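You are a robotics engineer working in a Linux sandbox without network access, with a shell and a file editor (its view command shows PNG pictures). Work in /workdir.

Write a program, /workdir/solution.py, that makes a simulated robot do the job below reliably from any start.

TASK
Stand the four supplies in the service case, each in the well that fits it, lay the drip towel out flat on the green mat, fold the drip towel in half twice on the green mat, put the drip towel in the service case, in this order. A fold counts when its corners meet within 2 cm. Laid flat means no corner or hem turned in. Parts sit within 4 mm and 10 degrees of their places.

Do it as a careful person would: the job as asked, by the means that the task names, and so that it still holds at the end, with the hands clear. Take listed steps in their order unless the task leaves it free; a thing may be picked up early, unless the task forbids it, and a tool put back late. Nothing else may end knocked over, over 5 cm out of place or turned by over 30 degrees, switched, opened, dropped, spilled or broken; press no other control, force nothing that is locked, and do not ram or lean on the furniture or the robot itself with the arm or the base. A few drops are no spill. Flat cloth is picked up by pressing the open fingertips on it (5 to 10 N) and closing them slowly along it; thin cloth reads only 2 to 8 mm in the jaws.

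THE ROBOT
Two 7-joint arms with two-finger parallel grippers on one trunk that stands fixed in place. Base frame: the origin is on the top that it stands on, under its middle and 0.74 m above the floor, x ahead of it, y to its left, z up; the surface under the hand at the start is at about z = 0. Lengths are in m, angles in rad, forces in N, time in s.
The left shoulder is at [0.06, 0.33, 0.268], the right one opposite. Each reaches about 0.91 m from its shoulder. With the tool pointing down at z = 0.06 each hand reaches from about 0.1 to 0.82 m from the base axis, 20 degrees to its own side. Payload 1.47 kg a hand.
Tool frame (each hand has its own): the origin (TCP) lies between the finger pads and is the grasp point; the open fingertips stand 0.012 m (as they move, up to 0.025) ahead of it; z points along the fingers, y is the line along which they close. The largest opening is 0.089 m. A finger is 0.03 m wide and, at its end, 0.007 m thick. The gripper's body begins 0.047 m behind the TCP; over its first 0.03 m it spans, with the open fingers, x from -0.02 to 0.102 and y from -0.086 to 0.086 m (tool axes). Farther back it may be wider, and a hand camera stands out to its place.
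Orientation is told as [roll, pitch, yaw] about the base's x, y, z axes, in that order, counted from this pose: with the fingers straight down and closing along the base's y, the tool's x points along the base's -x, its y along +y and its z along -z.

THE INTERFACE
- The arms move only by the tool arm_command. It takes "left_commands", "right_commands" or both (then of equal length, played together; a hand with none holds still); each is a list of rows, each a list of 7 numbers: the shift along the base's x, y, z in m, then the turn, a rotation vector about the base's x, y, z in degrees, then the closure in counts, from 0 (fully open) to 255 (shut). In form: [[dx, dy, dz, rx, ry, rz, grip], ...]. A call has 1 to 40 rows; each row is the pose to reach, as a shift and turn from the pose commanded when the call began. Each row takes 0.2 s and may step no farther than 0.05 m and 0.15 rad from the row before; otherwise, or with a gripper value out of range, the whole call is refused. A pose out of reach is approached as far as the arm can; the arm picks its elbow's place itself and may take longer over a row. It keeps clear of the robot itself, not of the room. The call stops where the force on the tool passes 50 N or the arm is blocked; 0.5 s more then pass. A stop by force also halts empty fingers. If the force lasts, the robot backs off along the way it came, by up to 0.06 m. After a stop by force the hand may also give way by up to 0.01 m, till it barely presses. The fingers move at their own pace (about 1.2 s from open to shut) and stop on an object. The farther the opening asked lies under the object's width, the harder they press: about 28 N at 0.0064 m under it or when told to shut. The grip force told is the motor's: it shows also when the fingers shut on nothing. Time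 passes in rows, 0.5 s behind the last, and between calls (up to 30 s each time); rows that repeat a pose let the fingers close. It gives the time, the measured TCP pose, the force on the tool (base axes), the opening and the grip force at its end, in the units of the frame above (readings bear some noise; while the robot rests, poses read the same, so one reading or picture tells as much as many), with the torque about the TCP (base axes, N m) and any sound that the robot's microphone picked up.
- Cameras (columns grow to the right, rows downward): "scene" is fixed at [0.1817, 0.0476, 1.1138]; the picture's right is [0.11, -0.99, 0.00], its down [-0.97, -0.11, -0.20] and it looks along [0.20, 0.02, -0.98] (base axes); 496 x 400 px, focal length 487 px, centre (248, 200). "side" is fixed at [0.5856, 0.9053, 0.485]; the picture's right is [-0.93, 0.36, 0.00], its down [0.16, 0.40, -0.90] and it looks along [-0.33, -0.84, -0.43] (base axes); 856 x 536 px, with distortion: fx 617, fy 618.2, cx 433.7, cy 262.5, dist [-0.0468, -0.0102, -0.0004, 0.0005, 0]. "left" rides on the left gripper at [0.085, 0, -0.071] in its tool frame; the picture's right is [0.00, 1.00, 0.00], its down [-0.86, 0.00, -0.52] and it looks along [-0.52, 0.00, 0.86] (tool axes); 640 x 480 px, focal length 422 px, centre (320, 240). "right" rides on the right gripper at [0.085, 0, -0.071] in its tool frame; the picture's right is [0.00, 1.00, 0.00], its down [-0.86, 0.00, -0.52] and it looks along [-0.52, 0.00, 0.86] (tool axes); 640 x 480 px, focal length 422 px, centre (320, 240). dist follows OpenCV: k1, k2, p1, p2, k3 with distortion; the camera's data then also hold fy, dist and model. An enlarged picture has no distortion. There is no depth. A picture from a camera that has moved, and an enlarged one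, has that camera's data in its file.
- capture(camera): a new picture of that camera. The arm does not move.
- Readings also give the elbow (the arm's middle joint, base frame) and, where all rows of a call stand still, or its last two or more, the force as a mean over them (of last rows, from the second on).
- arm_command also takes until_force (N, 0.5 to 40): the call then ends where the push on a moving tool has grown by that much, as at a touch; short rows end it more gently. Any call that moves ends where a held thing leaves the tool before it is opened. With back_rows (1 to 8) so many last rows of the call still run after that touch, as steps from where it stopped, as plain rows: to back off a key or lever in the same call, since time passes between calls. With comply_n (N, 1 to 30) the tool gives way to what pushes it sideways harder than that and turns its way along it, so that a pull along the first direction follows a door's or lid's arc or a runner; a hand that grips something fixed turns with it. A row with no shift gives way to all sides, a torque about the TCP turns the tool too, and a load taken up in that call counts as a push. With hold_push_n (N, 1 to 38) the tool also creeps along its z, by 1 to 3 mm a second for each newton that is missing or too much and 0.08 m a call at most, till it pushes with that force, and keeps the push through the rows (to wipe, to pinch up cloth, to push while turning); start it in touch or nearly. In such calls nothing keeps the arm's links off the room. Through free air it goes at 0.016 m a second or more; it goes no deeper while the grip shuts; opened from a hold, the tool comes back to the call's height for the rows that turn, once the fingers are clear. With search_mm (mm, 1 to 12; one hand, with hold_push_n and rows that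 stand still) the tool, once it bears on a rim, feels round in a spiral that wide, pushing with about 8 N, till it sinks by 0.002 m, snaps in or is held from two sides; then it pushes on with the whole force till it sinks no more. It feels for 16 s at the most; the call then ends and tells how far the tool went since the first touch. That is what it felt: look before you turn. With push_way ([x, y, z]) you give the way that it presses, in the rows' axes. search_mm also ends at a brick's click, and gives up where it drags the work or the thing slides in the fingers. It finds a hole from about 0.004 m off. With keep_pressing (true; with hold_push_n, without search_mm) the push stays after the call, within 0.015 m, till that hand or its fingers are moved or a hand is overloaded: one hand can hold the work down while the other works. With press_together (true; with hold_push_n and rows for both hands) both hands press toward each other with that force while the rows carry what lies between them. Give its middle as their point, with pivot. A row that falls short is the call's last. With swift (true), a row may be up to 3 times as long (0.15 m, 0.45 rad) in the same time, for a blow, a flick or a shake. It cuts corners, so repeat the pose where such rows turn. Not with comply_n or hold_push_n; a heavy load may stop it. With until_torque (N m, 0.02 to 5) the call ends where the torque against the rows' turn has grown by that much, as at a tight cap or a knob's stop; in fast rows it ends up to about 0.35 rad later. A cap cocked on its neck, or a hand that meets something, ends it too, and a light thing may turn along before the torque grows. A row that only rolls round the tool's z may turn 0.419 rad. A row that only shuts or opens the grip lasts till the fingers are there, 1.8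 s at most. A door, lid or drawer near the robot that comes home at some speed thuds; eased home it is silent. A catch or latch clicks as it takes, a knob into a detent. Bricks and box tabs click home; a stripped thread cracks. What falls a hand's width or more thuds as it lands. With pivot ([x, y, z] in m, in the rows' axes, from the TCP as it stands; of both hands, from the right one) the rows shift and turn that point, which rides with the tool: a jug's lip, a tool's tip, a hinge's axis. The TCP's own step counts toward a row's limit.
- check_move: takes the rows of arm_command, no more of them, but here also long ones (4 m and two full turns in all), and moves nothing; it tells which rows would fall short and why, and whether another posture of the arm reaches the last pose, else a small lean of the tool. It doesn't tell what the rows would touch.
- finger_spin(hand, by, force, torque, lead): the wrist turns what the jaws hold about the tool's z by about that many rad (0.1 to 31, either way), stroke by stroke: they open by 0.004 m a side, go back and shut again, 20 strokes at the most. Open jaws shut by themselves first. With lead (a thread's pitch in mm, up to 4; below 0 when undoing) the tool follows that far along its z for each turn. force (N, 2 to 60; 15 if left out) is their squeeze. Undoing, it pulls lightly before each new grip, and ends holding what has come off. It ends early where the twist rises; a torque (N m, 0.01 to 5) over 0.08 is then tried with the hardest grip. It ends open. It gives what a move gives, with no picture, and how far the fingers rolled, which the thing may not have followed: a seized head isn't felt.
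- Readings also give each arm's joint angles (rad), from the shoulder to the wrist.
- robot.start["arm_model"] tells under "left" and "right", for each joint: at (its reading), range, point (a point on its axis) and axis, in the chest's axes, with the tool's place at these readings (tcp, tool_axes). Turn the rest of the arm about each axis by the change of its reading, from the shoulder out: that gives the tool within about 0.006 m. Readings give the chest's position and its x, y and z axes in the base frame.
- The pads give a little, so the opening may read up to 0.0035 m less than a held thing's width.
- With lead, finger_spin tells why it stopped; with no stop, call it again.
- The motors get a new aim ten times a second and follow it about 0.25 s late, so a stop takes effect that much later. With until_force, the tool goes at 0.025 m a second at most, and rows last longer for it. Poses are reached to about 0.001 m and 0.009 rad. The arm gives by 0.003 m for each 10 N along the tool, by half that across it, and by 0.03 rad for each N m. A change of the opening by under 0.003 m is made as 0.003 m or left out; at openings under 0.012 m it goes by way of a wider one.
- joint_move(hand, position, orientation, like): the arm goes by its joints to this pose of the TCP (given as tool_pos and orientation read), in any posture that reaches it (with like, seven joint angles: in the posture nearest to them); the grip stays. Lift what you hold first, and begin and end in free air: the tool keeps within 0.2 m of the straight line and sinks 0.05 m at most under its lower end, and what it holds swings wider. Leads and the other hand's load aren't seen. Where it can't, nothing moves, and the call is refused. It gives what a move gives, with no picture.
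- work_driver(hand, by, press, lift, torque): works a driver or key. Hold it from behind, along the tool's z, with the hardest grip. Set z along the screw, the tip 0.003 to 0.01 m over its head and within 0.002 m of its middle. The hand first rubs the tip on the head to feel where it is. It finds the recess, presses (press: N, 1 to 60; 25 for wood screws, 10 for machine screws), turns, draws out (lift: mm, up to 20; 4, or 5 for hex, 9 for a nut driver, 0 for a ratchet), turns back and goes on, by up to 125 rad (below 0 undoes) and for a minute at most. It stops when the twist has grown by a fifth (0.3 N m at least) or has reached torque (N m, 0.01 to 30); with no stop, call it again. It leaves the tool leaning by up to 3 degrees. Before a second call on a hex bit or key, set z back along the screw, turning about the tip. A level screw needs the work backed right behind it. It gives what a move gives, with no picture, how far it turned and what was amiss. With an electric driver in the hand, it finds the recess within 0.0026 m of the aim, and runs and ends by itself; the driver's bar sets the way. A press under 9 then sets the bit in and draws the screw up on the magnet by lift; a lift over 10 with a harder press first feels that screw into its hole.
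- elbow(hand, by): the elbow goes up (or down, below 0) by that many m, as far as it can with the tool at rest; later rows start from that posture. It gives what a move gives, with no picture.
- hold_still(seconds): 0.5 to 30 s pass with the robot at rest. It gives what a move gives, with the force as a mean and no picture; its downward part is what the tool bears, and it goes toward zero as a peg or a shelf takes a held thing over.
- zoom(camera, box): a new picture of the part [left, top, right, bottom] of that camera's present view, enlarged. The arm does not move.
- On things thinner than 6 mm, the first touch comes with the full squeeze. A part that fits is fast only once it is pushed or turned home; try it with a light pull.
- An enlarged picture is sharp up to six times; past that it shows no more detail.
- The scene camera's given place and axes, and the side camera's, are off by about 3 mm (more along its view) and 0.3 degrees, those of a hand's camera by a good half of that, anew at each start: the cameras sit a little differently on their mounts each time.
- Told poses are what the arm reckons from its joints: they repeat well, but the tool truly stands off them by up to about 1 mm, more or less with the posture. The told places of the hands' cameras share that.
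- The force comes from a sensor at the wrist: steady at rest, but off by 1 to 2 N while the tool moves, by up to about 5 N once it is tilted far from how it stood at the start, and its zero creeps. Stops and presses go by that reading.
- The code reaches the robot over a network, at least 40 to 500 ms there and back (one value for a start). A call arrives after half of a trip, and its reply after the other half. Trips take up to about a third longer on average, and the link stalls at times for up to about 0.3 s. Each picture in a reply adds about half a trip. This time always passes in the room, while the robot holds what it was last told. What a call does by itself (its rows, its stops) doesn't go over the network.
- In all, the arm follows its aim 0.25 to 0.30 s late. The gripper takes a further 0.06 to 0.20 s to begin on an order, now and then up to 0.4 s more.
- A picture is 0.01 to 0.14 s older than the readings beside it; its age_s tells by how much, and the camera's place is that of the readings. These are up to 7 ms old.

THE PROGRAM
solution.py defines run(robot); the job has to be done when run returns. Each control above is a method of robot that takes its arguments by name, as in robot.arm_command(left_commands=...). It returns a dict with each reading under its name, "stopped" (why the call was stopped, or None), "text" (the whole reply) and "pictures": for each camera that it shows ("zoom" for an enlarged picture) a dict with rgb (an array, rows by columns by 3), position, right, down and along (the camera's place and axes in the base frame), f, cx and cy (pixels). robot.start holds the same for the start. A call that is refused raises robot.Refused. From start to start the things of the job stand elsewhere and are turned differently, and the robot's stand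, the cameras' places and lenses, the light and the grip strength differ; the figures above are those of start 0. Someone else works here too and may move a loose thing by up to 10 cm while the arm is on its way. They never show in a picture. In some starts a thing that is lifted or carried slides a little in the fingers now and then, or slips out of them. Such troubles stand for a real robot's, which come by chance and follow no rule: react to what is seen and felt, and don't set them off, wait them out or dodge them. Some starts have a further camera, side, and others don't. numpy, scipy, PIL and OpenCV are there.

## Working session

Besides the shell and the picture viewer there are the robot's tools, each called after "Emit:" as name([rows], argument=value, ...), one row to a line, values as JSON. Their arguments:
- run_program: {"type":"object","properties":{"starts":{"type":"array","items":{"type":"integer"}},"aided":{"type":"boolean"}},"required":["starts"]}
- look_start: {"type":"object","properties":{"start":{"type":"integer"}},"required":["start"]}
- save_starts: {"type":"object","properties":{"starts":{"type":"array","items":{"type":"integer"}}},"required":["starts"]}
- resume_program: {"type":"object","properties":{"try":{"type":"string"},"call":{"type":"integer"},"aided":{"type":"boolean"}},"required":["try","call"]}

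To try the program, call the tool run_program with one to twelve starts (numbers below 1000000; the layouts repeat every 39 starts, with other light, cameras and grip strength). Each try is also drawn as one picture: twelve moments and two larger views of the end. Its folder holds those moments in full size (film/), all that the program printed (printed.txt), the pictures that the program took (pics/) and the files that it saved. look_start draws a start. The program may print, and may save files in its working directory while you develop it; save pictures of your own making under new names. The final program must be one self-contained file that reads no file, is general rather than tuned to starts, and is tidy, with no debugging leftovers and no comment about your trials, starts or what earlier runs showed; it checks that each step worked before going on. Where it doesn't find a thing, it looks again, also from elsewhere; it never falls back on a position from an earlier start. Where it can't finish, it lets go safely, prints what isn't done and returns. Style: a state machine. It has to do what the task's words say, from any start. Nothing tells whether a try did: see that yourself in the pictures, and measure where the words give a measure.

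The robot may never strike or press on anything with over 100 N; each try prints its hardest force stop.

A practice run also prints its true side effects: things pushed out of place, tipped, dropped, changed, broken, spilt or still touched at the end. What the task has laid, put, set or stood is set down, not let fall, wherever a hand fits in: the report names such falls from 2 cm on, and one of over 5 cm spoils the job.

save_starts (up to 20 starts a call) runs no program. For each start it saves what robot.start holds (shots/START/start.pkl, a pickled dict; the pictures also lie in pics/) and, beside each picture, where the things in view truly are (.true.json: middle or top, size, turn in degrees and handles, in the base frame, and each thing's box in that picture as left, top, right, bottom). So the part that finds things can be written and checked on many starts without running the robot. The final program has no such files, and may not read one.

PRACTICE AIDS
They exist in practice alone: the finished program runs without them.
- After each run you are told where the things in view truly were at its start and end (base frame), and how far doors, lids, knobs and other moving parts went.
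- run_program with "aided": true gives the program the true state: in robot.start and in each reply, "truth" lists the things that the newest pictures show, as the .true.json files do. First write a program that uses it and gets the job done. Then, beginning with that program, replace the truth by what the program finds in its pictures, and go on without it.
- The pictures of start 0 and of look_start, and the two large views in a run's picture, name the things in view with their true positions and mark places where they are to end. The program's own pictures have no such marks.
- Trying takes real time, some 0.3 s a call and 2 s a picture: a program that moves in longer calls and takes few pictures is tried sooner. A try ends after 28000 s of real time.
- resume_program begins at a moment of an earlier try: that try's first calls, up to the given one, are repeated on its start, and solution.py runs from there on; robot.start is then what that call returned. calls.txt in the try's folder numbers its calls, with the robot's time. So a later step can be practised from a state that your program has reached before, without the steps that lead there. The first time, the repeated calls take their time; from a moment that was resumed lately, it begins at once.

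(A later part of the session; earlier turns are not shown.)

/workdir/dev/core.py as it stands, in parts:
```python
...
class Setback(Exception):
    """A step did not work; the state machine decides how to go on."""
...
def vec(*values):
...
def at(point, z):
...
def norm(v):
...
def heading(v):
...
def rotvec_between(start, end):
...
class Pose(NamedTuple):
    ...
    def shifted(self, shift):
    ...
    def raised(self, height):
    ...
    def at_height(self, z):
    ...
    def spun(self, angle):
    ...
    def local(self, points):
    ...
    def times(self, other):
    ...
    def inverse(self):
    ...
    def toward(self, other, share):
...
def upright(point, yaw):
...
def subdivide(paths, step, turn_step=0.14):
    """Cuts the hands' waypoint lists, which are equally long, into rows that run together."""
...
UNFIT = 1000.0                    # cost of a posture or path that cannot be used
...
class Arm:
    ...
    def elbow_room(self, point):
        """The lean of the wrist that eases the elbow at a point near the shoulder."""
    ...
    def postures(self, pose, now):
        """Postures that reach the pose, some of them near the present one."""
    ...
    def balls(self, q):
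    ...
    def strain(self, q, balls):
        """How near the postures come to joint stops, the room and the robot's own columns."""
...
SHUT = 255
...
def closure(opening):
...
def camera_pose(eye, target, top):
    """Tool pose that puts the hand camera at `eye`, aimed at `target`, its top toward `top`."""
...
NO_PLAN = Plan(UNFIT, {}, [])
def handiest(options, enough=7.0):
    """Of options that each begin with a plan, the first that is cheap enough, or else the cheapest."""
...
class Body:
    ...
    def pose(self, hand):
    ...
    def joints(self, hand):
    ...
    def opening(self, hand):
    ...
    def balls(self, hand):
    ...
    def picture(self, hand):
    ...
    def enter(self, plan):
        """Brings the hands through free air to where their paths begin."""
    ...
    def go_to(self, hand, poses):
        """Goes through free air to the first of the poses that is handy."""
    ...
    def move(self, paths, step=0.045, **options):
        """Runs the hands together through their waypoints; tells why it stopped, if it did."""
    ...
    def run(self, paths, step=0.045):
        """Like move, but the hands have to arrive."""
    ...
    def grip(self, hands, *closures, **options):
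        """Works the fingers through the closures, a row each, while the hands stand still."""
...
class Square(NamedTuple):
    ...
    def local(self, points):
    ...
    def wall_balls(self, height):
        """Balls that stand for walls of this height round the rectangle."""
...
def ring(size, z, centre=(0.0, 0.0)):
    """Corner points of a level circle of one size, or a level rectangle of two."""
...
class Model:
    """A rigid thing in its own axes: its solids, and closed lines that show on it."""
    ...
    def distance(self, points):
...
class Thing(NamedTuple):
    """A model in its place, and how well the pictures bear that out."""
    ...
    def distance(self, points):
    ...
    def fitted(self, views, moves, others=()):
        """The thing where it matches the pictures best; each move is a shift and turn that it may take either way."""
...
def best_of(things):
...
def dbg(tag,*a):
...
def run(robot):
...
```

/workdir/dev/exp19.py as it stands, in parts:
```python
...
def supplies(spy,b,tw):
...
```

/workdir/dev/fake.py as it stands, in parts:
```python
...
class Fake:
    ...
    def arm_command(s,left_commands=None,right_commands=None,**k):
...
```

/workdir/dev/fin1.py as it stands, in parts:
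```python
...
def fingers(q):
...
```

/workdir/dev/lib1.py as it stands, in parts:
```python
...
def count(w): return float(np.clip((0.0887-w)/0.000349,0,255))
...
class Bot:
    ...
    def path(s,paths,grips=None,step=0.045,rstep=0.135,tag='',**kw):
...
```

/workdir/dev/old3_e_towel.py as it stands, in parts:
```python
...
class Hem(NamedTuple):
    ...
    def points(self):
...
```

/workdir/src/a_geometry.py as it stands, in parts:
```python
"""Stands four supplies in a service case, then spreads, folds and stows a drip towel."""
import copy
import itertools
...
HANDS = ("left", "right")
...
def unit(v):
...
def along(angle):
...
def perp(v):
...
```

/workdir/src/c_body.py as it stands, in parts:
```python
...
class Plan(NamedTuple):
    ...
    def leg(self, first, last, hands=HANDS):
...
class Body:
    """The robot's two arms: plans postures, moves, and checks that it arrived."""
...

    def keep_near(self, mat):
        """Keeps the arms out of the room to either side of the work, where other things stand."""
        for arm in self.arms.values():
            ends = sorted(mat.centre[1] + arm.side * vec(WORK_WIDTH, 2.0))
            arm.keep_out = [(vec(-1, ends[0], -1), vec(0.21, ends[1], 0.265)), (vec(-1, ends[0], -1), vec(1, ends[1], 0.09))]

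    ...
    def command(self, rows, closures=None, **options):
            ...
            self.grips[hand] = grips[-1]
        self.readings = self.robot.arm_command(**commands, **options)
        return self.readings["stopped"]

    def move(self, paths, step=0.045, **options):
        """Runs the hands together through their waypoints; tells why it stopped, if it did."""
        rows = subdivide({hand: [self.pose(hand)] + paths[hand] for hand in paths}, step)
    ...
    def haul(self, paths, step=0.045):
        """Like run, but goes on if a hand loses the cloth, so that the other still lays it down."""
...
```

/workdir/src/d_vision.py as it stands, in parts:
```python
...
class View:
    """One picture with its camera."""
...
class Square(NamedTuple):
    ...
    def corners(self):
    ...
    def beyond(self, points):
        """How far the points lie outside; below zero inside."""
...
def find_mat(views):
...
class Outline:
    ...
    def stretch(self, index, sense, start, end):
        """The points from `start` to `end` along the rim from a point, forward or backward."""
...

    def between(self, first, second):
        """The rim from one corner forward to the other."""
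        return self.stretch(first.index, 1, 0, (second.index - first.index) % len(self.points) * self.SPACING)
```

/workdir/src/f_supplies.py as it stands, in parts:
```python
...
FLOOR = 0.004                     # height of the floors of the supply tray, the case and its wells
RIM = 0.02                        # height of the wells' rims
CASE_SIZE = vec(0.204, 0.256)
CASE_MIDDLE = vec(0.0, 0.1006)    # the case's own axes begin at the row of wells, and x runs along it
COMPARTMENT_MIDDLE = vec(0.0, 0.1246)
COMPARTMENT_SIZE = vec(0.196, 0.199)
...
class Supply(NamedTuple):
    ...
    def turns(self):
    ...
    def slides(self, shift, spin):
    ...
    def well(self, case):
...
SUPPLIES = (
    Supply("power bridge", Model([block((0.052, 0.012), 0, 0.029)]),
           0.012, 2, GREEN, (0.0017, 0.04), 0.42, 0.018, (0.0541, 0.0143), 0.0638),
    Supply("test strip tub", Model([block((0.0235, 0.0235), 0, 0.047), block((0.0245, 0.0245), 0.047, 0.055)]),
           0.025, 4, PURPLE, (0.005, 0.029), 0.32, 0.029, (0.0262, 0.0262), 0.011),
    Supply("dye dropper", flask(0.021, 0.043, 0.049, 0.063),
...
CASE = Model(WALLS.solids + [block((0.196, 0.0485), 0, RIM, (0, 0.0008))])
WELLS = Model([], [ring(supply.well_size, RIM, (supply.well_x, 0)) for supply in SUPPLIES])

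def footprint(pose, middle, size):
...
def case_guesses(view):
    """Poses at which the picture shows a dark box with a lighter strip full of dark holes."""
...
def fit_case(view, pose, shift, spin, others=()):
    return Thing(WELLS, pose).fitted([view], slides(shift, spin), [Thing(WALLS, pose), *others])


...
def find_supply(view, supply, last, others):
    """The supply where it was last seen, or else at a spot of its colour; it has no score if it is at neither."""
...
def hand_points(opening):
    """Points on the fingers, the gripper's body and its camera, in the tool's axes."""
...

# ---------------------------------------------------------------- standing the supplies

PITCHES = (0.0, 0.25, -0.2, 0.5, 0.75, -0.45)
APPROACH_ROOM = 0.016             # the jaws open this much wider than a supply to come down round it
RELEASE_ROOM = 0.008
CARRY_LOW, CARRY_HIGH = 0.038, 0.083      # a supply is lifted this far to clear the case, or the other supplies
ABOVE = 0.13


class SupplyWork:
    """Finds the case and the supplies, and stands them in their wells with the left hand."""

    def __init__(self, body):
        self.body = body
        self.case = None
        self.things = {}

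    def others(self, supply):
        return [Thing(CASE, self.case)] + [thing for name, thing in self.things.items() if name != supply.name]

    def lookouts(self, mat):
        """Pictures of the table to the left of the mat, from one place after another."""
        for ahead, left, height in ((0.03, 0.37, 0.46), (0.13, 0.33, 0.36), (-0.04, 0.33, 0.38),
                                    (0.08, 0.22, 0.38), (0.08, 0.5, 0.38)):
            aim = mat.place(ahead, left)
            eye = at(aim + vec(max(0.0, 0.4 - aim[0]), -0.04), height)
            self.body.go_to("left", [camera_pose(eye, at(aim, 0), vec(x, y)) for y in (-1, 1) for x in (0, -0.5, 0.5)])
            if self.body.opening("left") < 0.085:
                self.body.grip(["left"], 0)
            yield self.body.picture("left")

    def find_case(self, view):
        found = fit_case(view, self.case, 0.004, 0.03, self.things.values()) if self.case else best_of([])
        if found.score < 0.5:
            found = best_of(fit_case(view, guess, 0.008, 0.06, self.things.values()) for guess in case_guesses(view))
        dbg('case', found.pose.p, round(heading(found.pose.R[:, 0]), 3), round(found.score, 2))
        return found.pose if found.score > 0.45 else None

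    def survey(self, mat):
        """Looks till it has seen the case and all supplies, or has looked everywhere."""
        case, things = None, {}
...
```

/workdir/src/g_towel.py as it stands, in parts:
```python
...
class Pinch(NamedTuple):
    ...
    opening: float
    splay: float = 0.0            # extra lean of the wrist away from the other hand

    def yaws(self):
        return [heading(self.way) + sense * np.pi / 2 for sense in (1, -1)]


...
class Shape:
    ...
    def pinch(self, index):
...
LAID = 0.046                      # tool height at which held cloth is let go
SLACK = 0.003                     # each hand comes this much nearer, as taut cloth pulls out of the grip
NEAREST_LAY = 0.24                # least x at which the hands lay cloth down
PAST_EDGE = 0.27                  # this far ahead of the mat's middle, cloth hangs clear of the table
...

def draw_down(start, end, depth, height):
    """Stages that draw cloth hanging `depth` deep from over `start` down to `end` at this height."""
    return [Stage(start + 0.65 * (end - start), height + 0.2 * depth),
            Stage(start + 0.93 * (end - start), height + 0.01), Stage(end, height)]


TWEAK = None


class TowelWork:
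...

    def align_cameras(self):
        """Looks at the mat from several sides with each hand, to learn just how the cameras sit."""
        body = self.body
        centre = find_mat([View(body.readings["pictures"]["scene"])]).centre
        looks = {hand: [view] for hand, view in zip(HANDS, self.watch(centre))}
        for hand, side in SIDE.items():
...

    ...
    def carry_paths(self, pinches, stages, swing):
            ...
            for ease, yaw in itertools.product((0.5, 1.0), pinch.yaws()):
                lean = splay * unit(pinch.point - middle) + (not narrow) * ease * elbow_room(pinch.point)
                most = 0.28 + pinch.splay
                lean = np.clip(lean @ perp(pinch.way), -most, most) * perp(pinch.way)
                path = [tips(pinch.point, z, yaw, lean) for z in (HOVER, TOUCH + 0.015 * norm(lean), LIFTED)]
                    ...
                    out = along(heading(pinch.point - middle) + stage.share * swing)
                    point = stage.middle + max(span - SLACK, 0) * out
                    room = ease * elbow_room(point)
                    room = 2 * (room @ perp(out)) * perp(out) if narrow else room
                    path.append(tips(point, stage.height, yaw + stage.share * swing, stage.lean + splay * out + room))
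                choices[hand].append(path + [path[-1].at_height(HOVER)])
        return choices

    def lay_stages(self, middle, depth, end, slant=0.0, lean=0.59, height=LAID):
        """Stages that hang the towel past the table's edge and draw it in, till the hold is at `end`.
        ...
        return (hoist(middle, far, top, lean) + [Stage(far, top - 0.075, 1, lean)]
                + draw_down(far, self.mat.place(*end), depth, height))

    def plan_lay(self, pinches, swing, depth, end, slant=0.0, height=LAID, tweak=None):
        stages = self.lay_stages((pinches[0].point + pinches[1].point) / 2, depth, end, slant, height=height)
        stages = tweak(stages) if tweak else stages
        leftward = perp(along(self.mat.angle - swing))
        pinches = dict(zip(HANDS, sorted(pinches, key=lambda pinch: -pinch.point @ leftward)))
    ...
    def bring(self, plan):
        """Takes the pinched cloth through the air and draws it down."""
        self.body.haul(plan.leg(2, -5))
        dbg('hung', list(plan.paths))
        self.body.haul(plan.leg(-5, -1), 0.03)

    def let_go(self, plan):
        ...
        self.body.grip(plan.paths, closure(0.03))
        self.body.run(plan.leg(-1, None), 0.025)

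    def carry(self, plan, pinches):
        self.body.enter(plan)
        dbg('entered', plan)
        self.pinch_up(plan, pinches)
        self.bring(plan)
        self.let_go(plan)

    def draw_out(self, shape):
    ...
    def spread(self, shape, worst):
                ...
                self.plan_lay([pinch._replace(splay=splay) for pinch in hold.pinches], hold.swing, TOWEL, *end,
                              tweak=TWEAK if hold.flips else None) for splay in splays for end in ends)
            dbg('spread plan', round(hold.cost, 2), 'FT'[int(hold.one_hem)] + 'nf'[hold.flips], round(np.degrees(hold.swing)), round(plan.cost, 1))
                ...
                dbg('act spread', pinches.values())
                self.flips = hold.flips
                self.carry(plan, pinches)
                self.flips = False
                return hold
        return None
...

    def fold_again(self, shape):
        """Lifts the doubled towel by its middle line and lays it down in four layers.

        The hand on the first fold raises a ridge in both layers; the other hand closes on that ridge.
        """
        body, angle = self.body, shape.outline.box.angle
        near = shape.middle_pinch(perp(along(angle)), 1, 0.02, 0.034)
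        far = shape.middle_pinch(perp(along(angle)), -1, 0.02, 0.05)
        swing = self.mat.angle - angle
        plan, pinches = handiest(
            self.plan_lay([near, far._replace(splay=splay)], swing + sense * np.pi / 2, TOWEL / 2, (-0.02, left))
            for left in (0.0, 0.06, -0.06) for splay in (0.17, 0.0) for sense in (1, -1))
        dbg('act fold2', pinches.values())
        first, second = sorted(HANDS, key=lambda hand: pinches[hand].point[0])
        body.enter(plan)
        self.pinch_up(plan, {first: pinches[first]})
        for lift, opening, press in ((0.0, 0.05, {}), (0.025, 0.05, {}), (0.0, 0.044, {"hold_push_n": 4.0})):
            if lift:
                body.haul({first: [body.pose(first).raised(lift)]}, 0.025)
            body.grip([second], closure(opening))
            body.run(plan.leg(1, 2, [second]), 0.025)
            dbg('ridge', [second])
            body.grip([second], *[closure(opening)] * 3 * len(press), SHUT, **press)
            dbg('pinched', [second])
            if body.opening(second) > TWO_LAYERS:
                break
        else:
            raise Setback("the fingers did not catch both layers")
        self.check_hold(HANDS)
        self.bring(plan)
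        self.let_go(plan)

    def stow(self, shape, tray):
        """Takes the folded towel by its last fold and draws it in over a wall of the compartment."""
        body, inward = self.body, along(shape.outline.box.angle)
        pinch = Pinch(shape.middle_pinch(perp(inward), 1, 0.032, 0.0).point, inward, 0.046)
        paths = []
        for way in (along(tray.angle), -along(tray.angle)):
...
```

```bash
cd /workdir; python3 - <<'EOF'
s=open('src/f_supplies.py').read()
def sub(a,b):
    global s
    assert s.count(a)==1,a; s=s.replace(a,b)
sub('''WELLS = Model([], [ring(''','''STRIP = Model(CASE.solids[-1:], [ring(''')
sub('''Thing(WELLS, pose).fitted''','''Thing(STRIP, pose).fitted''')
i=s.index('# ---------------------------------------------------------------- standing the supplies')
s=s[:i]+'''# ---------------------------------------------------------------- standing the supplies

PITCHES = (0.0, 0.25, -0.2, 0.5, 0.75, -0.45)
APPROACH_ROOM = 0.016             # the jaws open this much wider than a supply to come down round it
RELEASE_ROOM = 0.008
CARRY_LOW, CARRY_HIGH = 0.038, 0.083      # a supply is lifted this far to clear the case, or the other supplies
CLOSE_LOOK = 0.075
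ABOVE = 0.13
LOOKOUTS = ((0.03, 0.37, 0.46), (0.13, 0.33, 0.36), (-0.04, 0.33, 0.38), (0.08, 0.22, 0.38), (0.08, 0.5, 0.38))
CASE_SCORE = 0.45


class Transfer(NamedTuple):
    """A supply's way to its well: the tool's pose in its axes, at both ends, and how high it is carried."""
    grasp: Pose
    pick: Pose
    place: Pose
    lift: float

    def to_supply(self):
        return [self.place.raised(ABOVE), self.pick.raised(ABOVE), self.pick.raised(CLOSE_LOOK)]

    def to_well(self):
        return [self.pick.raised(self.lift), self.place.raised(self.lift), self.place.raised(RIM - FLOOR + 0.008)]

    def way_out(self):
        return [self.place.raised(CLOSE_LOOK), self.place.raised(ABOVE).toward(self.pick.raised(ABOVE), 0.5)]

    def waypoints(self):
        return ([self.place.raised(ABOVE), self.place.raised(CLOSE_LOOK)] + self.to_supply() + [self.pick]
                + self.to_well() + [self.place] + self.way_out())


class SupplyWork:
    """Finds the case and the supplies, and stands them in their wells with the left hand."""

    def __init__(self, body):
        self.body = body
        self.case = None
        self.things = {}
        self.seated = set()
        self.just_seated = None

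    def others(self, supply):
        return [Thing(CASE, self.case)] + [thing for name, thing in self.things.items() if name != supply.name]

    def waiting(self):
        return [supply for supply in SUPPLIES if supply.name not in self.seated]

    def lookouts(self, mat, first):
        """Pictures of the table to the left of the mat, from one place after another."""
        for ahead, left, height in np.roll(LOOKOUTS, -first, 0):
            aim = mat.place(ahead, left)
            eye = at(aim + vec(max(0.0, 0.4 - aim[0]), -0.04), height)
            self.body.go_to("left", [camera_pose(eye, at(aim, 0), vec(x, y)) for y in (-1, 1) for x in (0, -0.5, 0.5)])
            if self.body.opening("left") < 0.085:
                self.body.grip(["left"], 0)
            yield self.body.picture("left")

    def locate_case(self, view):
        """Finds the case in the picture, if it is there; the seated supplies go where it goes."""
        things = self.things.values()
        found = fit_case(view, self.case, 0.004, 0.03, things) if self.case else best_of([])
        if found.score < CASE_SCORE + 0.1:
            found = best_of([found] + [fit_case(view, guess, 0.008, 0.06, things) for guess in case_guesses(view)])
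        dbg('case', found)
        if found.score < CASE_SCORE:
            return False
        if self.just_seated and norm(self.just_seated.well(found.pose).p - self.just_seated.well(self.case).p) < 0.008:
            self.seated.add(self.just_seated.name)
        self.case, self.just_seated = found.pose, None
        self.things.update({supply.name: Thing(supply.model, supply.well(self.case))
                            for supply in SUPPLIES if supply.name in self.seated})
        return True

    def survey(self, mat, first):
        """Looks till it has seen the case and the supplies that still wait, or has looked everywhere."""
        things = None
        for view in self.lookouts(mat, first):
            if things is None and self.locate_case(view):
                things = {name: self.things[name] for name in self.seated}
            for supply in self.waiting()[::-1]:
                if things is not None and supply.name not in things:
                    found = find_supply(view, supply, self.things.get(supply.name), [Thing(CASE, self.case), *things.values()])
                    dbg('found', supply.name, found)
                    if found.score:
                        things[supply.name] = found
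            if things and len(things) == len(SUPPLIES):
                break
        if things is None:
            raise Setback("the service case is not in view")
        self.things = things

    def obstacles(self):
        """Balls that stand for the case and for the supplies."""
        return {"case": footprint(self.case, CASE_MIDDLE, CASE_SIZE).wall_balls(0.03),
                **{name: thing.balls(0.003) for name, thing in self.things.items()}}

    def compartment(self):
        return footprint(self.case, COMPARTMENT_MIDDLE, COMPARTMENT_SIZE)

    def clearance(self, supply, poses, points):
        cloud = np.vstack([pose.place(points) for pose in poses])
        return min(other.distance(cloud) for other in self.others(supply))

    def transfer(self, supply, grasp, pick, place):
        """The transfer on which the supply is carried as low as it can be."""
        load = np.vstack([hand_points(supply.width), grasp.local(supply.model.solids[0].spots)])
        low = subdivide({"left": [pick.raised(CARRY_LOW), place.raised(CARRY_LOW)]}, 0.008, 0.1)["left"]
        return Transfer(grasp, pick, place, CARRY_LOW if self.clearance(supply, low, load) > 0.007 else CARRY_HIGH)

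    def tool_poses(self, supply, pose, grasp, room):
        """The tool poses that hold the supply at this pose with the hand clear of other things, the easiest first."""
        arm, found = self.body.arms["left"], []
        for turned in supply.turns():
            held = pose.spun(turned).times(grasp)
            if self.clearance(supply, [held, held.raised(0.02)], hand_points(supply.width + room)) > 0.001:
                q = arm.postures(held, self.body.joints("left"))
                if len(q):
                    found.append((np.percentile(arm.strain(q, arm.balls(q)), 15), held))
        return sorted((option for option in found if option[0] < UNFIT), key=lambda option: option[0])

    def transfers(self, supply):
        """Plans by which to move the supply to its well, each with its transfer."""
        standing, options = self.things[supply.name].pose, []
        for pitch in PITCHES:
            places = self.tool_poses(supply, supply.well(self.case), supply.grasp(pitch), RELEASE_ROOM)
            options += [(strain + 1.5 * pitch ** 2 - 0.1 * pitch, pitch, place) for strain, place in places[:2]]
            if options and min(option[0] for option in options) < 0.1:
                break
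        for _, pitch, place in sorted(options, key=lambda option: option[0]):
            grasp = supply.grasp(pitch)
            picks = sorted(self.tool_poses(supply, standing, grasp, APPROACH_ROOM + 0.004),
                           key=lambda option: option[0] + norm(rotvec_between(option[1].R, place.R)))
            for _, pick in picks[:3]:
                transfer = self.transfer(supply, grasp, pick, place)
                dbg('transfer option', pitch)
                yield self.body.plan({"left": [transfer.waypoints()]}), transfer
        yield NO_PLAN, None

    def sight_well(self, supply, place):
        """Looks at the well from close by; returns the tool pose that seats the supply."""
        self.body.run({"left": [place.raised(CLOSE_LOOK)]}, 0.02)
        case = fit_case(self.body.picture("left"), self.case, 0.006, 0.03, self.things.values())
        dbg('well look', supply.name, case)
        if case.score < 0.4:
            raise Setback("the service case is no longer there")
        place, self.case = case.pose.times(self.case.inverse()).times(place), case.pose
        return place

    def sight_supply(self, supply, transfer):
        """Looks at the supply from close by; returns the tool pose that takes it."""
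        self.body.run({"left": transfer.to_supply()}, 0.03)
        view, others = self.body.picture("left"), self.others(supply)
        expected = Thing(supply.model, transfer.pick.times(transfer.grasp.inverse()))
        seen = best_of(expected.fitted([view], supply.slides(shift, 0.1), others) for shift in (0.005, 0.012))
        dbg('close look', supply.name, seen)
        if seen.score < supply.least_score:
            moved = find_supply(view, supply, None, others)
            self.things[supply.name] = moved if moved.score else None
            self.things = {name: thing for name, thing in self.things.items() if thing}
            raise Setback(f"the {supply.name} is no longer there")
        self.things[supply.name] = seen
        return seen.pose.times(transfer.grasp)

    def holds(self, supply):
        return self.body.grips["left"] == SHUT and -0.005 < self.body.opening("left") - supply.width < 0.003

    def take(self, supply, pick):
        if self.body.move({"left": [pick.raised(0.055), pick]}, 0.01, until_force=5.0):
            raise Setback(f"the hand met something on its way to the {supply.name}")
        self.body.grip(["left"], SHUT)
        if not self.holds(supply):
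            raise Setback(f"the {supply.name} is not squarely in the fingers")

    def seat(self, supply, place):
        """Lowers the held supply into its well, feeling for it if it meets the rim; tells if it is down."""
        body = self.body
        body.move({"left": [place.raised(-0.006)]}, 0.0022, until_force=4.0)
        dbg('lowered', round(body.pose("left").p[2] - place.p[2], 4))
        if body.pose("left").p[2] > place.p[2] + 0.004 and self.holds(supply):
            body.grip(["left"], SHUT, SHUT, hold_push_n=9.0, search_mm=4.0, push_way=[0, 0, -1])
            dbg('searched', body.pose("left").p - place.p)
        return body.pose("left").p[2] < place.p[2] + 0.008 and self.holds(supply)

    def release(self, supply, grasp):
        body = self.body
        self.things[supply.name] = Thing(supply.model, upright(at(body.pose("left").times(grasp.inverse()).p, FLOOR),
                                                               heading(body.pose("left").R[:, 1]) - np.pi / 2))
        body.grip(["left"], closure(supply.width + RELEASE_ROOM))
        body.run({"left": [body.pose("left").raised(0.045)]}, 0.015)

    def set_aside(self, supply, transfer):
        """Stands the held supply on the floor of the compartment, or else where it stood, to take it afresh."""
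        body, spot = self.body, transfer.place.shifted(self.case.R @ at(COMPARTMENT_MIDDLE - (supply.well_x, 0), 0))
        if (self.clearance(supply, [spot], hand_points(supply.width + APPROACH_ROOM)) < 0.003
                or body.plan({"left": [[body.pose("left"), spot.raised(CARRY_HIGH), spot]]}, held=["left"]) is NO_PLAN):
            spot = transfer.pick
        height = spot.p[2] + CARRY_HIGH
        body.move({"left": [body.pose("left").at_height(height), spot.at_height(height), spot.raised(0.02)]}, 0.025)
        body.move({"left": [spot.raised(-0.012)]}, 0.003, until_force=4.0)
        self.release(supply, transfer.grasp)

    def stand(self, supply):
        """Moves one supply to its well."""
        body = self.body
        plan, transfer = handiest(self.transfers(supply), 1.5)
        body.enter(plan)
        body.grips["left"] = closure(supply.width + APPROACH_ROOM)
        transfer = transfer._replace(place=self.sight_well(supply, transfer.place))
        transfer = transfer._replace(pick=self.sight_supply(supply, transfer))
        self.take(supply, transfer.pick)
        arrived = not body.move({"left": transfer.to_well()}, 0.02)
        if not (arrived and self.seat(supply, transfer.place)):
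            if self.holds(supply):
                self.set_aside(supply, transfer)
            raise Setback(f"the {supply.name} did not go into its well")
        self.release(supply, transfer.grasp)
        self.just_seated = supply
        body.move({"left": transfer.way_out()})
'''
open('src/f_supplies.py','w').write(s)
EOF
```

```text
(no output)
```

```bash
cd /workdir; python3 - <<'EOF'
def edit(f):
    global s,name
    name=f; s=open(f).read()
def sub(a,b):
    global s
    assert s.count(a)==1,a; s=s.replace(a,b); open(name,'w').write(s)
edit('src/f_supplies.py')
sub('''        self.things[supply.name] = Thing(supply.model, upright(at(body.pose("left").times(grasp.inverse()).p, FLOOR),
                                                               heading(body.pose("left").R[:, 1]) - np.pi / 2))
''','''        self.things[supply.name] = Thing(supply.model, body.pose("left").times(grasp.inverse()).at_height(FLOOR))
''')
sub('''            moved = find_supply(view, supply, None, others)
            self.things[supply.name] = moved if moved.score else None
            self.things = {name: thing for name, thing in self.things.items() if thing}
''','''            self.things[supply.name] = find_supply(view, supply, None, others)
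            if not self.things[supply.name].score:
                del self.things[supply.name]
''')
edit('src/c_body.py')
sub('''        self.readings = self.robot.arm_command(**commands, **options)
''','''        try:
            self.readings = self.robot.arm_command(**commands, **options)
        except self.robot.Refused as refusal:
            raise Setback(f"the robot refused a move: {refusal}") from refusal
''')
edit('src/d_vision.py')
sub('''
    def between(self, first, second):
        """The rim from one corner forward to the other."""
        return self.stretch(first.index, 1, 0, (second.index - first.index) % len(self.points) * self.SPACING)

''','''
    def fills(self, size, short, over, notch):
        """Tells if this is a rectangle of about this size, with no deeper notch at a corner or in a side."""
        excess = self.box.size - size
        gaps = np.linalg.norm(self.points[:, None] - self.box.corners(), axis=2).min(0)
        dbg('fills', excess, gaps, -self.box.beyond(self.points).min())
        return -short < excess.min() and excess.max() < over and max(*gaps, -self.box.beyond(self.points).min()) < notch

''')
edit('src/g_towel.py')
sub('''    splay: float = 0.0            # extra lean of the wrist away from the other hand
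''','''    splay: float = 0.0            # extra lean of the wrist away from the other hand
    rake: float = 0.0             # more of that, only while the cloth is taken
    slack: float = 0.003          # the hand then comes this much nearer, as taut cloth pulls out of the grip
''')
sub('''SLACK = 0.003                     # each hand comes this much nearer, as taut cloth pulls out of the grip
''','')
sub('''def draw_down(start, end, depth, height):
    """Stages that draw cloth hanging `depth` deep from over `start` down to `end` at this height."""
    return [Stage(start + 0.65 * (end - start), height + 0.2 * depth),
            Stage(start + 0.93 * (end - start), height + 0.01), Stage(end, height)]


TWEAK = None

''','''def draw_down(start, end, depth, height, lead=0.0):
    """Stages that draw cloth hanging `depth` deep from over `start` down to `end`; the wrists lead by an angle."""
    way = unit(end - start)
    return [Stage(start + 0.65 * (end - start), height + 0.2 * depth, 1, min(max(lead, 0), 0.6) * way),
            Stage(start + 0.93 * (end - start), height + 0.01, 1, lead * way), Stage(end, height, 1, lead * way)]


F2 = dict(ni=0.012, no=0.034, fi=0.028, fo=0.05, lead=0.7, slack=-0.002, rake=0.17, h=0.04, end=0.01)

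''')
sub('''                lean = splay * unit(pinch.point - middle) + (not narrow) * ease * elbow_room(pinch.point)
                most = 0.28 + pinch.splay
''','''                lean = (splay + pinch.rake) * unit(pinch.point - middle) + (not narrow) * ease * elbow_room(pinch.point)
                most = 0.28 + pinch.splay + pinch.rake
''')
sub('''                    point = stage.middle + max(span - SLACK, 0) * out
''','''                    point = stage.middle + max(span - pinch.slack, 0) * out
''')
sub('''                    path.append(tips(point, stage.height, yaw + stage.share * swing, stage.lean + splay * out + room))
                choices[hand].append(path + [path[-1].at_height(HOVER)])
''','''                    lean = stage.lean + (splay + (1 - stage.share) * pinch.rake) * out + room
                    path.append(tips(point, stage.height, yaw + stage.share * swing, lean))
                back = path[-1].shifted(-0.035 * path[-1].R[:, 2])
                choices[hand].append(path + [back, back.at_height(HOVER)])
''')
sub('''    def lay_stages(self, middle, depth, end, slant=0.0, lean=0.59, height=LAID):''','''    def lay_stages(self, middle, depth, end, slant=0.0, lean=0.59, height=LAID, lead=0.0):''')
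sub('''draw_down(far, self.mat.place(*end), depth, height))''','''draw_down(far, self.mat.place(*end), depth, height, lead))''')
sub('''    def plan_lay(self, pinches, swing, depth, end, slant=0.0, height=LAID, tweak=None):
        stages = self.lay_stages((pinches[0].point + pinches[1].point) / 2, depth, end, slant, height=height)
        stages = tweak(stages) if tweak else stages
''','''    def plan_lay(self, pinches, swing, depth, end, slant=0.0, **landing):
        stages = self.lay_stages((pinches[0].point + pinches[1].point) / 2, depth, end, slant, **landing)
''')
sub('''        self.body.haul(plan.leg(2, -5))
        dbg('hung', list(plan.paths))
        self.body.haul(plan.leg(-5, -1), 0.03)
''','''        self.body.haul(plan.leg(2, -6))
        dbg('hung', list(plan.paths))
        self.body.haul(plan.leg(-6, -2), 0.03)
''')
sub('''        self.body.run(plan.leg(-1, None), 0.025)

    def carry(self, plan, pinches):
        self.body.enter(plan)
        dbg('entered', plan)
        self.pinch_up(plan, pinches)
        self.bring(plan)
        self.let_go(plan)
''','''        self.body.run(plan.leg(-2, None), 0.025)

    def comb(self):
        """Lets go of a hem that has landed turned in, and strokes it out with the open fingers."""
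        body, back = self.body, at(-along(self.mat.angle), 0)
        body.grip(HANDS, closure(0.034))
        low = {hand: body.pose(hand).at_height(0.035) for hand in HANDS}
        body.move({hand: [pose, pose.shifted(0.055 * back), pose.shifted(0.03 * back).at_height(HOVER)]
                   for hand, pose in low.items()}, 0.015)

    def carry(self, plan, pinches, flips=False):
        self.body.enter(plan)
        self.pinch_up(plan, pinches)
        self.bring(plan)
        if flips:
            self.comb()
        else:
            self.let_go(plan)
''')
sub('''                              tweak=TWEAK if hold.flips else None) for splay''','''                              lead=-0.45 * hold.flips) for splay''')
sub('''                self.flips = hold.flips
                self.carry(plan, pinches)
                self.flips = False
''','''                self.carry(plan, pinches, hold.flips)
''')
i=s.index('    def fold_again'); j=s.index('    def stow')
sub(s[i:j],'''    def fold_again(self, shape):
        """Lifts the doubled towel by its middle line and lays it down in four layers.

        The hand on the first fold raises a ridge in both layers; the other hand closes on that ridge.
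        The wrists lead as it is laid, since a sharp bend at the fingers would shift the layers.
        """
        body, angle = self.body, shape.outline.box.angle
        near = shape.middle_pinch(perp(along(angle)), 1, F2['ni'], F2['no'])._replace(slack=F2['slack'])
        far = shape.middle_pinch(perp(along(angle)), -1, F2['fi'], F2['fo'])._replace(slack=F2['slack'])
        plan, pinches = handiest(
            self.plan_lay([near, far._replace(rake=rake)], self.mat.angle - angle + sense * np.pi / 2, TOWEL / 2,
                          (F2['end'], left), height=F2['h'], lead=lead)
            for lead in (F2['lead'], 0.45) for left in (0.0, 0.06, -0.06) for rake in (F2['rake'], 0.0) for sense in (1, -1))
        dbg('act fold2', pinches.values())
        first, second = sorted(HANDS, key=lambda hand: pinches[hand].point[0])
        body.enter(plan)
        self.pinch_up(plan, {first: pinches[first]})
        if body.opening(first) < TWO_LAYERS:
            body.run(plan.leg(1, 2, [first]), 0.025)
            self.pinch_up(plan, {first: pinches[first]})
        for lift, opening, press in ((0.0, far.opening, {}), (0.025, 0.05, {}), (0.0, 0.044, {"hold_push_n": 4.0})):
            if lift:
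                body.haul({first: [body.pose(first).raised(lift)]}, 0.025)
            body.grip([second], closure(opening))
            body.run(plan.leg(1, 2, [second]), 0.025)
            dbg('ridge', [second])
            body.grip([second], *[closure(opening)] * 3 * len(press), SHUT, **press)
            dbg('pinched', [second])
            if body.opening(second) > TWO_LAYERS:
                break
        else:
            raise Setback("the fingers did not catch both layers")
        self.check_hold(HANDS)
        self.bring(plan)
        self.let_go(plan)

''')
sub('''        looks = {hand: [view] for hand, view in zip(HANDS, self.watch(centre))}''','''        body.keep_near(centre)
        looks = {hand: [view] for hand, view in zip(HANDS, self.watch(centre))}''')
sub('''    def align_cameras(self):''','''    def align_cameras(self, overview):''')
sub('''find_mat([View(body.readings["pictures"]["scene"])]).centre''','''find_mat([overview]).centre''')
edit('src/c_body.py')
sub('''    def keep_near(self, mat):''','''    def keep_near(self, centre):''')
sub('''sorted(mat.centre[1] +''','''sorted(centre[1] +''')
EOF
cat > src/h_job.py <<'EOF'


# ---------------------------------------------------------------- the job

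class State(enum.Enum):
    ORIENT = enum.auto()
    SURVEY = enum.auto()
    STAND = enum.auto()
    INSPECT = enum.auto()
    FLATTEN = enum.auto()
    FOLD_ONCE = enum.auto()
    FOLD_AGAIN = enum.auto()
    STOW = enum.auto()
    CONFIRM = enum.auto()
    DONE = enum.auto()


class Job:
    """The state machine. Each state does one step, or checks the last one, and names the next state."""

    def __init__(self, robot):
        self.body = Body(robot)
        self.supplies = SupplyWork(self.body)
        self.towel = TowelWork(self.body)
        self.visits = collections.Counter()
        self.setbacks = 0
        self.towel_place = None
        self.shape = None
        self.folds = None         # how often the flat towel is known to be folded; None till it lies flat
        self.draws = 0            # one-handed draws since the towel was last spread with both hands
        self.stowed = False

    def states(self):
        """For each state: its step, where to go on after a setback, and how often it may be entered."""
        return {State.ORIENT: (self.orient, State.ORIENT, 3),
                State.SURVEY: (self.survey, State.SURVEY, 18),
                State.STAND: (self.stand, State.SURVEY, 14),
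                State.INSPECT: (self.inspect, State.INSPECT, 70),
                State.FLATTEN: (self.flatten, State.INSPECT, 40),
                State.FOLD_ONCE: (self.fold_once, State.INSPECT, 9),
                State.FOLD_AGAIN: (self.fold_again, State.INSPECT, 7),
                State.STOW: (self.stow, State.INSPECT, 6),
                State.CONFIRM: (self.confirm, State.CONFIRM, 8)}

    def run(self):
        state, reason = State.ORIENT, "no attempt was good enough"
        while state is not State.DONE:
            step, fallback, limit = self.states()[state]
            self.visits[state] += 1
            dbg('state', state.name, self)
            if self.visits[state] > limit:
                self.let_go()
                print(f"Not done: {'; '.join(self.left_to_do())}. Last setback: {reason}.")
                return
            try:
                state = step()
            except Setback as setback:
                dbg('SETBACK', setback)
                self.setbacks, state, reason = self.setbacks + 1, fallback, str(setback)
                self.let_go()
        print("Done: the supplies stand in their wells and the folded towel lies in the case.")

    def left_to_do(self):
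        towel_steps = ["lay the towel flat", "fold it once", "fold it again", "put it in the case"]
        return ([f"stand the {supply.name} in its well" for supply in self.supplies.waiting()]
                + towel_steps[0 if self.folds is None else self.folds + 1:])

    def let_go(self):
        """Sets down whatever cloth the hands hold, opens them and lifts them clear."""
        body = self.body
        holding = [hand for hand in HANDS if body.grips[hand] == SHUT and 0.0007 < body.opening(hand) < 0.008]
        with contextlib.suppress(Setback):
            if holding and min(body.pose(hand).p[2] for hand in holding) > LIFTED + 0.01:
                middle = np.mean([body.pose(hand).p for hand in holding], axis=0)
                shift = at(self.towel.mat.place(0.0, -0.03), middle[2]) - middle
                body.move({hand: [body.pose(hand).shifted(shift), body.pose(hand).shifted(shift).at_height(0.06)]
                           for hand in holding})
        for hand in HANDS:
            with contextlib.suppress(Setback):
                if body.pose(hand).p[2] < HOVER or body.grips[hand] == SHUT:
                    body.grip([hand], closure(max(body.opening(hand) + RELEASE_ROOM, 0.025)))
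                    body.move({hand: [body.pose(hand).at_height(max(body.pose(hand).p[2], HOVER + 0.04))]}, 0.02)

    def orient(self):
        """Finds the mat and learns how the hand cameras sit."""
        if self.visits[State.ORIENT] > 1:
            for hand in HANDS:
                self.towel.step_aside(hand)
        self.towel.align_cameras(View(self.body.robot.capture(camera="scene")["pictures"]["scene"]))
        self.towel_place = self.towel.mat.place(0.0, -0.25)
        return State.SURVEY

    def survey(self):
        """Finds the case and the supplies, and so checks the one that was last stood in its well."""
        self.towel.step_aside("right")
        self.supplies.survey(self.towel.mat, max(0, self.setbacks - 1))
        if self.supplies.waiting():
            return State.STAND
        self.body.obstacles.update(self.supplies.obstacles())
        return State.INSPECT

    def stand(self):
        seen = [supply for supply in self.supplies.waiting() if supply.name in self.supplies.things]
        if not seen:
            raise Setback("a supply is not in view")
        self.supplies.stand(seen[self.setbacks % len(seen)])
        return State.SURVEY

    def inspect(self):
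        """Looks at the towel, and so checks the last thing done to it."""
        towel = self.towel
        place, self.towel_place = self.towel_place, towel.mat.place(0.0, 0.25 * (self.visits[State.INSPECT] % 3 - 1))
        self.shape = towel.find_towel(place)
        self.towel_place, outline = towel.mat.place(0.0, -0.03), self.shape.outline
        dbg('inspected', self)
        leeway = 1 + 0.25 * max(0, self.visits[State.FOLD_ONCE] - 2)
        on_mat = towel.mat.beyond(outline.points).max() < 0.015
        if on_mat and outline.area > 0.967 * TOWEL ** 2 and outline.fills(vec(TOWEL, TOWEL), 0.006, 0.014, 0.018):
            self.folds = 0
        elif on_mat and self.folds in (0, 1) and outline.fills(STRIP_SIZE, 0.006, 0.008 * leeway, 0.0165 * leeway):
            self.folds = 1
        elif on_mat and self.folds in (1, 2) and outline.fills(FOLDED_SIZE, 0.008, 0.007 * leeway, 0.015 * leeway):
            self.folds = 2
        else:
            self.folds = None
        return {None: State.FLATTEN, 0: State.FOLD_ONCE, 1: State.FOLD_AGAIN, 2: State.STOW}[self.folds]

    def flatten(self):
        """Spreads the towel by a hem if one shows well enough; otherwise draws it out to bring one up."""
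        worst = 3.4 + 0.9 * self.draws + 10 * max(0, self.shape.outline.area / TOWEL ** 2 - 0.6)
        if self.visits[State.FLATTEN] > 1 and self.towel.spread(self.shape, worst):
            self.draws = 0
        else:
            self.draws += 1
            self.towel.draw_out(self.shape)
        return State.INSPECT

    def fold_once(self):
        self.towel.fold_once(self.shape)
        return State.INSPECT

    def fold_again(self):
        self.towel.fold_again(self.shape)
        return State.INSPECT

    def stow(self):
        self.supplies.survey(self.towel.mat, 0)
        self.body.obstacles.update(self.supplies.obstacles())
        self.towel.stow(self.shape, self.supplies.compartment())
        return State.CONFIRM

    def confirm(self):
        """Checks that the towel lies folded inside the case."""
        self.supplies.survey(self.towel.mat, 0)
        dbg('confirmed', self)
        return State.DONE


def run(robot):
    Job(robot).run()
EOF
sed -i 's/^import copy$/import collections\nimport contextlib\nimport copy\nimport enum/' src/a_geometry.py
sed -i 's/^TOWEL = 0.313 .*/&\nSTRIP_SIZE = vec(0.159, 0.316)    # the towel folded once, and twice\nFOLDED_SIZE = vec(0.16, 0.16)/' src/g_towel.py
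grep -n "stow" dev/exp1[0-6].py | head; grep -h -A12 "act stow" runs/023_start*/log.txt | cut -c1-260 | head -40
```

```text
dev/exp14.py:10:    b.go_to('left',[camera_pose(vec(0.36,0.24,0.3),at(c,0),vec(*t)) for t in ((0,-1),(-1,0),(0,1))]); b.grip(['left'],[0]); spy.snap('end','left'); spy.snap('end','side'); corners('stowed')
dev/exp15.py:15:    tray=true_tray(S); w.stow(o,tray)
dev/exp15.py:16:    b.go_to('left',[camera_pose(at(tray.centre,0.3)+vec(0.03,0,0),at(tray.centre,0),vec(*t)) for t in ((0,-1),(-1,0),(0,1))]); b.grip(['left'],0); spy.snap('end','left'); corners('stowed')
act stow [[0.358, -0.083]]
enter 0.31 [('left', 1)]
  #103 [265.3/894] joint  dq=0.08 | l [ 0.336 -0.08   0.13 ] [ 0.   -0.    1.43] F=[ 0.2  0.6 -0.2] w=0.0887 g=0.0 q=[ 1.6  0.2 -0.6  2.1  0.2  0.9 -0.9]  
  #104 [266.7/897] arm_c4  | l [ 0.336 -0.08   0.031] [-0.    0.    1.43] F=[-0.1  0.6 -0.1] w=0.0456 g=0.0 q=[ 1.5  0.5 -0.5  2.1  0.4  0.6 -1. ]  
  #105 [270.2/913] arm_c14 {'hold_push_n': 7.0} | l [ 0.359 -0.084  0.029] [-0.    0.    1.43] F=[-1.2  0.5  7.7] w=0.0053 g=18.2 q=[ 1.4  0.5 -0.5  2.1  0.4  0.7 -1. ]  
  #106 [271.2/919] arm_c2  | l [ 0.357 -0.081  0.072] [0.   0.   1.43] F=[0.  0.4 0. ] w=0.0048 g=16.8 q=[ 1.5  0.4 -0.6  2.1  0.3  0.7 -1. ]  
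pinched ['left']
  #107 [275.7/947] arm_c19  | l [0.332 0.105 0.209] [0.04 0.06 0.  ] F=[ 0.1  0.4 -0.4] w=0.0041 g=28.3 q=[ 1.5 -0.4 -0.8  2.4 -0.3  1.2 -2.2]  
hung [0.0041]
  #108 [278.8/967] arm_c12  | l [0.332 0.298 0.039] [0.04 0.26 0.  ] F=[-0.3  0.2  3.7] w=0.0041 g=27.2 q=[ 1.5 -0.3 -1.4  2.7 -0.4  0.8 -2.7]  
letgo [0.0041]
  #109 [280.2/973] arm_c1  | l [0.33  0.298 0.038] [0.04 0.26 0.  ] F=[-0.1  0.5 -0.1] w=0.0299 g=0.1 q=[ 1.5 -0.3 -1.4  2.7 -0.4  0.8 -2.7]  
  #110 [281.6/979] arm_c4  | l [0.331 0.298 0.131] [0.03 0.26 0.  ] F=[-0.2  0.8  0.1] w=0.0299 g=0.1 q=[ 1.1 -0.6 -1.   2.6 -0.5  1.2 -2.6]  
--
act stow [[0.361, 0.035]]
enter 0.75 [('left', 1)]
  #135 [367.6/1356] joint  dq=0.10 | l [0.34  0.026 0.13 ] [-0.    0.    1.98] F=[0.4 0.  0.3] w=0.0887 g=0.1 q=[-1.3  0.1  2.1  2.4 -0.1  0.8 -0.3]  
  #136 [369.1/1359] arm_c4  | l [0.341 0.026 0.03 ] [-0.   -0.    1.98] F=[0.4 0.  0.5] w=0.0456 g=0.0 q=[-1.4 -0.3  2.3  2.4  0.5  0.5 -0.7]  
  #137 [373.2/1382] arm_c14 {'hold_push_n': 7.0} | l [0.363 0.034 0.028] [0.   0.   1.98] F=[-0.3 -0.3  6. ] w=0.0027 g=7.8 q=[-1.5 -0.4  2.3  2.4  0.5  0.6 -0.8]  
  #138 [374.4/1390] arm_c2  | l [0.361 0.036 0.073] [0.   0.   1.98] F=[ 0.6 -0.2  0. ] w=0.0027 g=6.8 q=[-1.3 -0.2  2.1  2.4  0.3  0.6 -0.6]  
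pinched ['left']
  #139 [378.9/1424] arm_c19  | l [0.331 0.256 0.21 ] [0.06 0.23 0.  ] F=[0.3 0.  0. ] w=0.0027 g=7.6 q=[-1.4  1.2  2.1  2.4 -0.7  1.7 -2.1]  
hung [0.0027]
  #140 [382.1/1450] arm_c12  | l [0.332 0.448 0.038] [-0.08  0.2  -0.01] F=[ 0.8 -0.1  1.1] w=0.0027 g=8.1 q=[-2.   1.4  1.6  2.6 -1.3  1.6 -2.6]  
letgo [0.0027]
  #141 [383.4/1459] arm_c1  | l [0.332 0.448 0.038] [-0.08  0.2  -0.01] F=[ 0.4 -0.1  0.1] w=0.0299 g=0.1 q=[-2.   1.4  1.6  2.6 -1.3  1.6 -2.6]  
  #142 [385.0/1465] arm_c4  | l [0.331 0.448 0.13 ] [-0.08  0.19 -0.01] F=[0.1 0.1 0.1] w=0.0299 g=0.1 q=[-2.   1.4  1.9  2.5 -1.   1.7 -2.6]  
--
act stow [[0.355, 0.008]]
enter 0.36 [('left', 1)]
  #88 [231.0/924] joint  dq=0.12 | l [0.332 0.004 0.13 ] [ 0.   -0.    1.76] F=[-0.3  0.3 -0.1] w=0.0883 g=0.1 q=[ 1.6 -0.  -0.8  2.4 -0.   0.8 -0.5]  
  #89 [232.5/926] arm_c4  | l [0.333 0.004 0.031] [0.   0.   1.76] F=[-0.4  0.4  0. ] w=0.0455 g=0.1 q=[ 1.6  0.3 -0.7  2.4  0.4  0.5 -0.8]  
  #90 [236.0/943] arm_c14 {'hold_push_n': 7.0} | l [0.356 0.006 0.028] [0.   0.01 1.75] F=[-2.   0.   7.1] w=0.0039 g=7.2 q=[ 1.5  0.3 -0.7  2.4  0.4  0.5 -0.9]  
  #91 [237.1/949] arm_c2  | l [0.354 0.01  0.072] [-0.   -0.    1.75] F=[-0.2 -0.1 -0.2] w=0.0037 g=6.4 q=[ 1.6  0.2 -0.8  2.4  0.2  0.6 -0.7]  
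pinched ['left']
  #92 [241.6/977] arm_c19  | l [0.28  0.209 0.209] [ 0.1   0.3  -0.19] F=[ 0.2 -0.3 -0.3] w=0.0037 g=5.8 q=[ 1.7 -0.9 -1.   2.5 -0.5  1.6 -2.2]  
hung [0.0037]
  #93 [244.7/997] arm_c12  | l [0.32  0.399 0.039] [-0.13  0.25 -0.22] F=[ 0.5 -0.5  1.1] w=0.0037 g=6.3 q=[ 1.2 -1.1 -1.5  2.6 -1.1  1.4 -2.8]  
letgo [0.0037]
  #94 [246.0/1003] arm_c1  | l [0.32  0.399 0.039] [-0.13  0.25 -0.23] F=[ 0.5 -0.2  0.1] w=0.0297 g=0.0 q=[ 1.2 -1.1 -1.5  2.6 -1.1  1.4 -2.8]  
```

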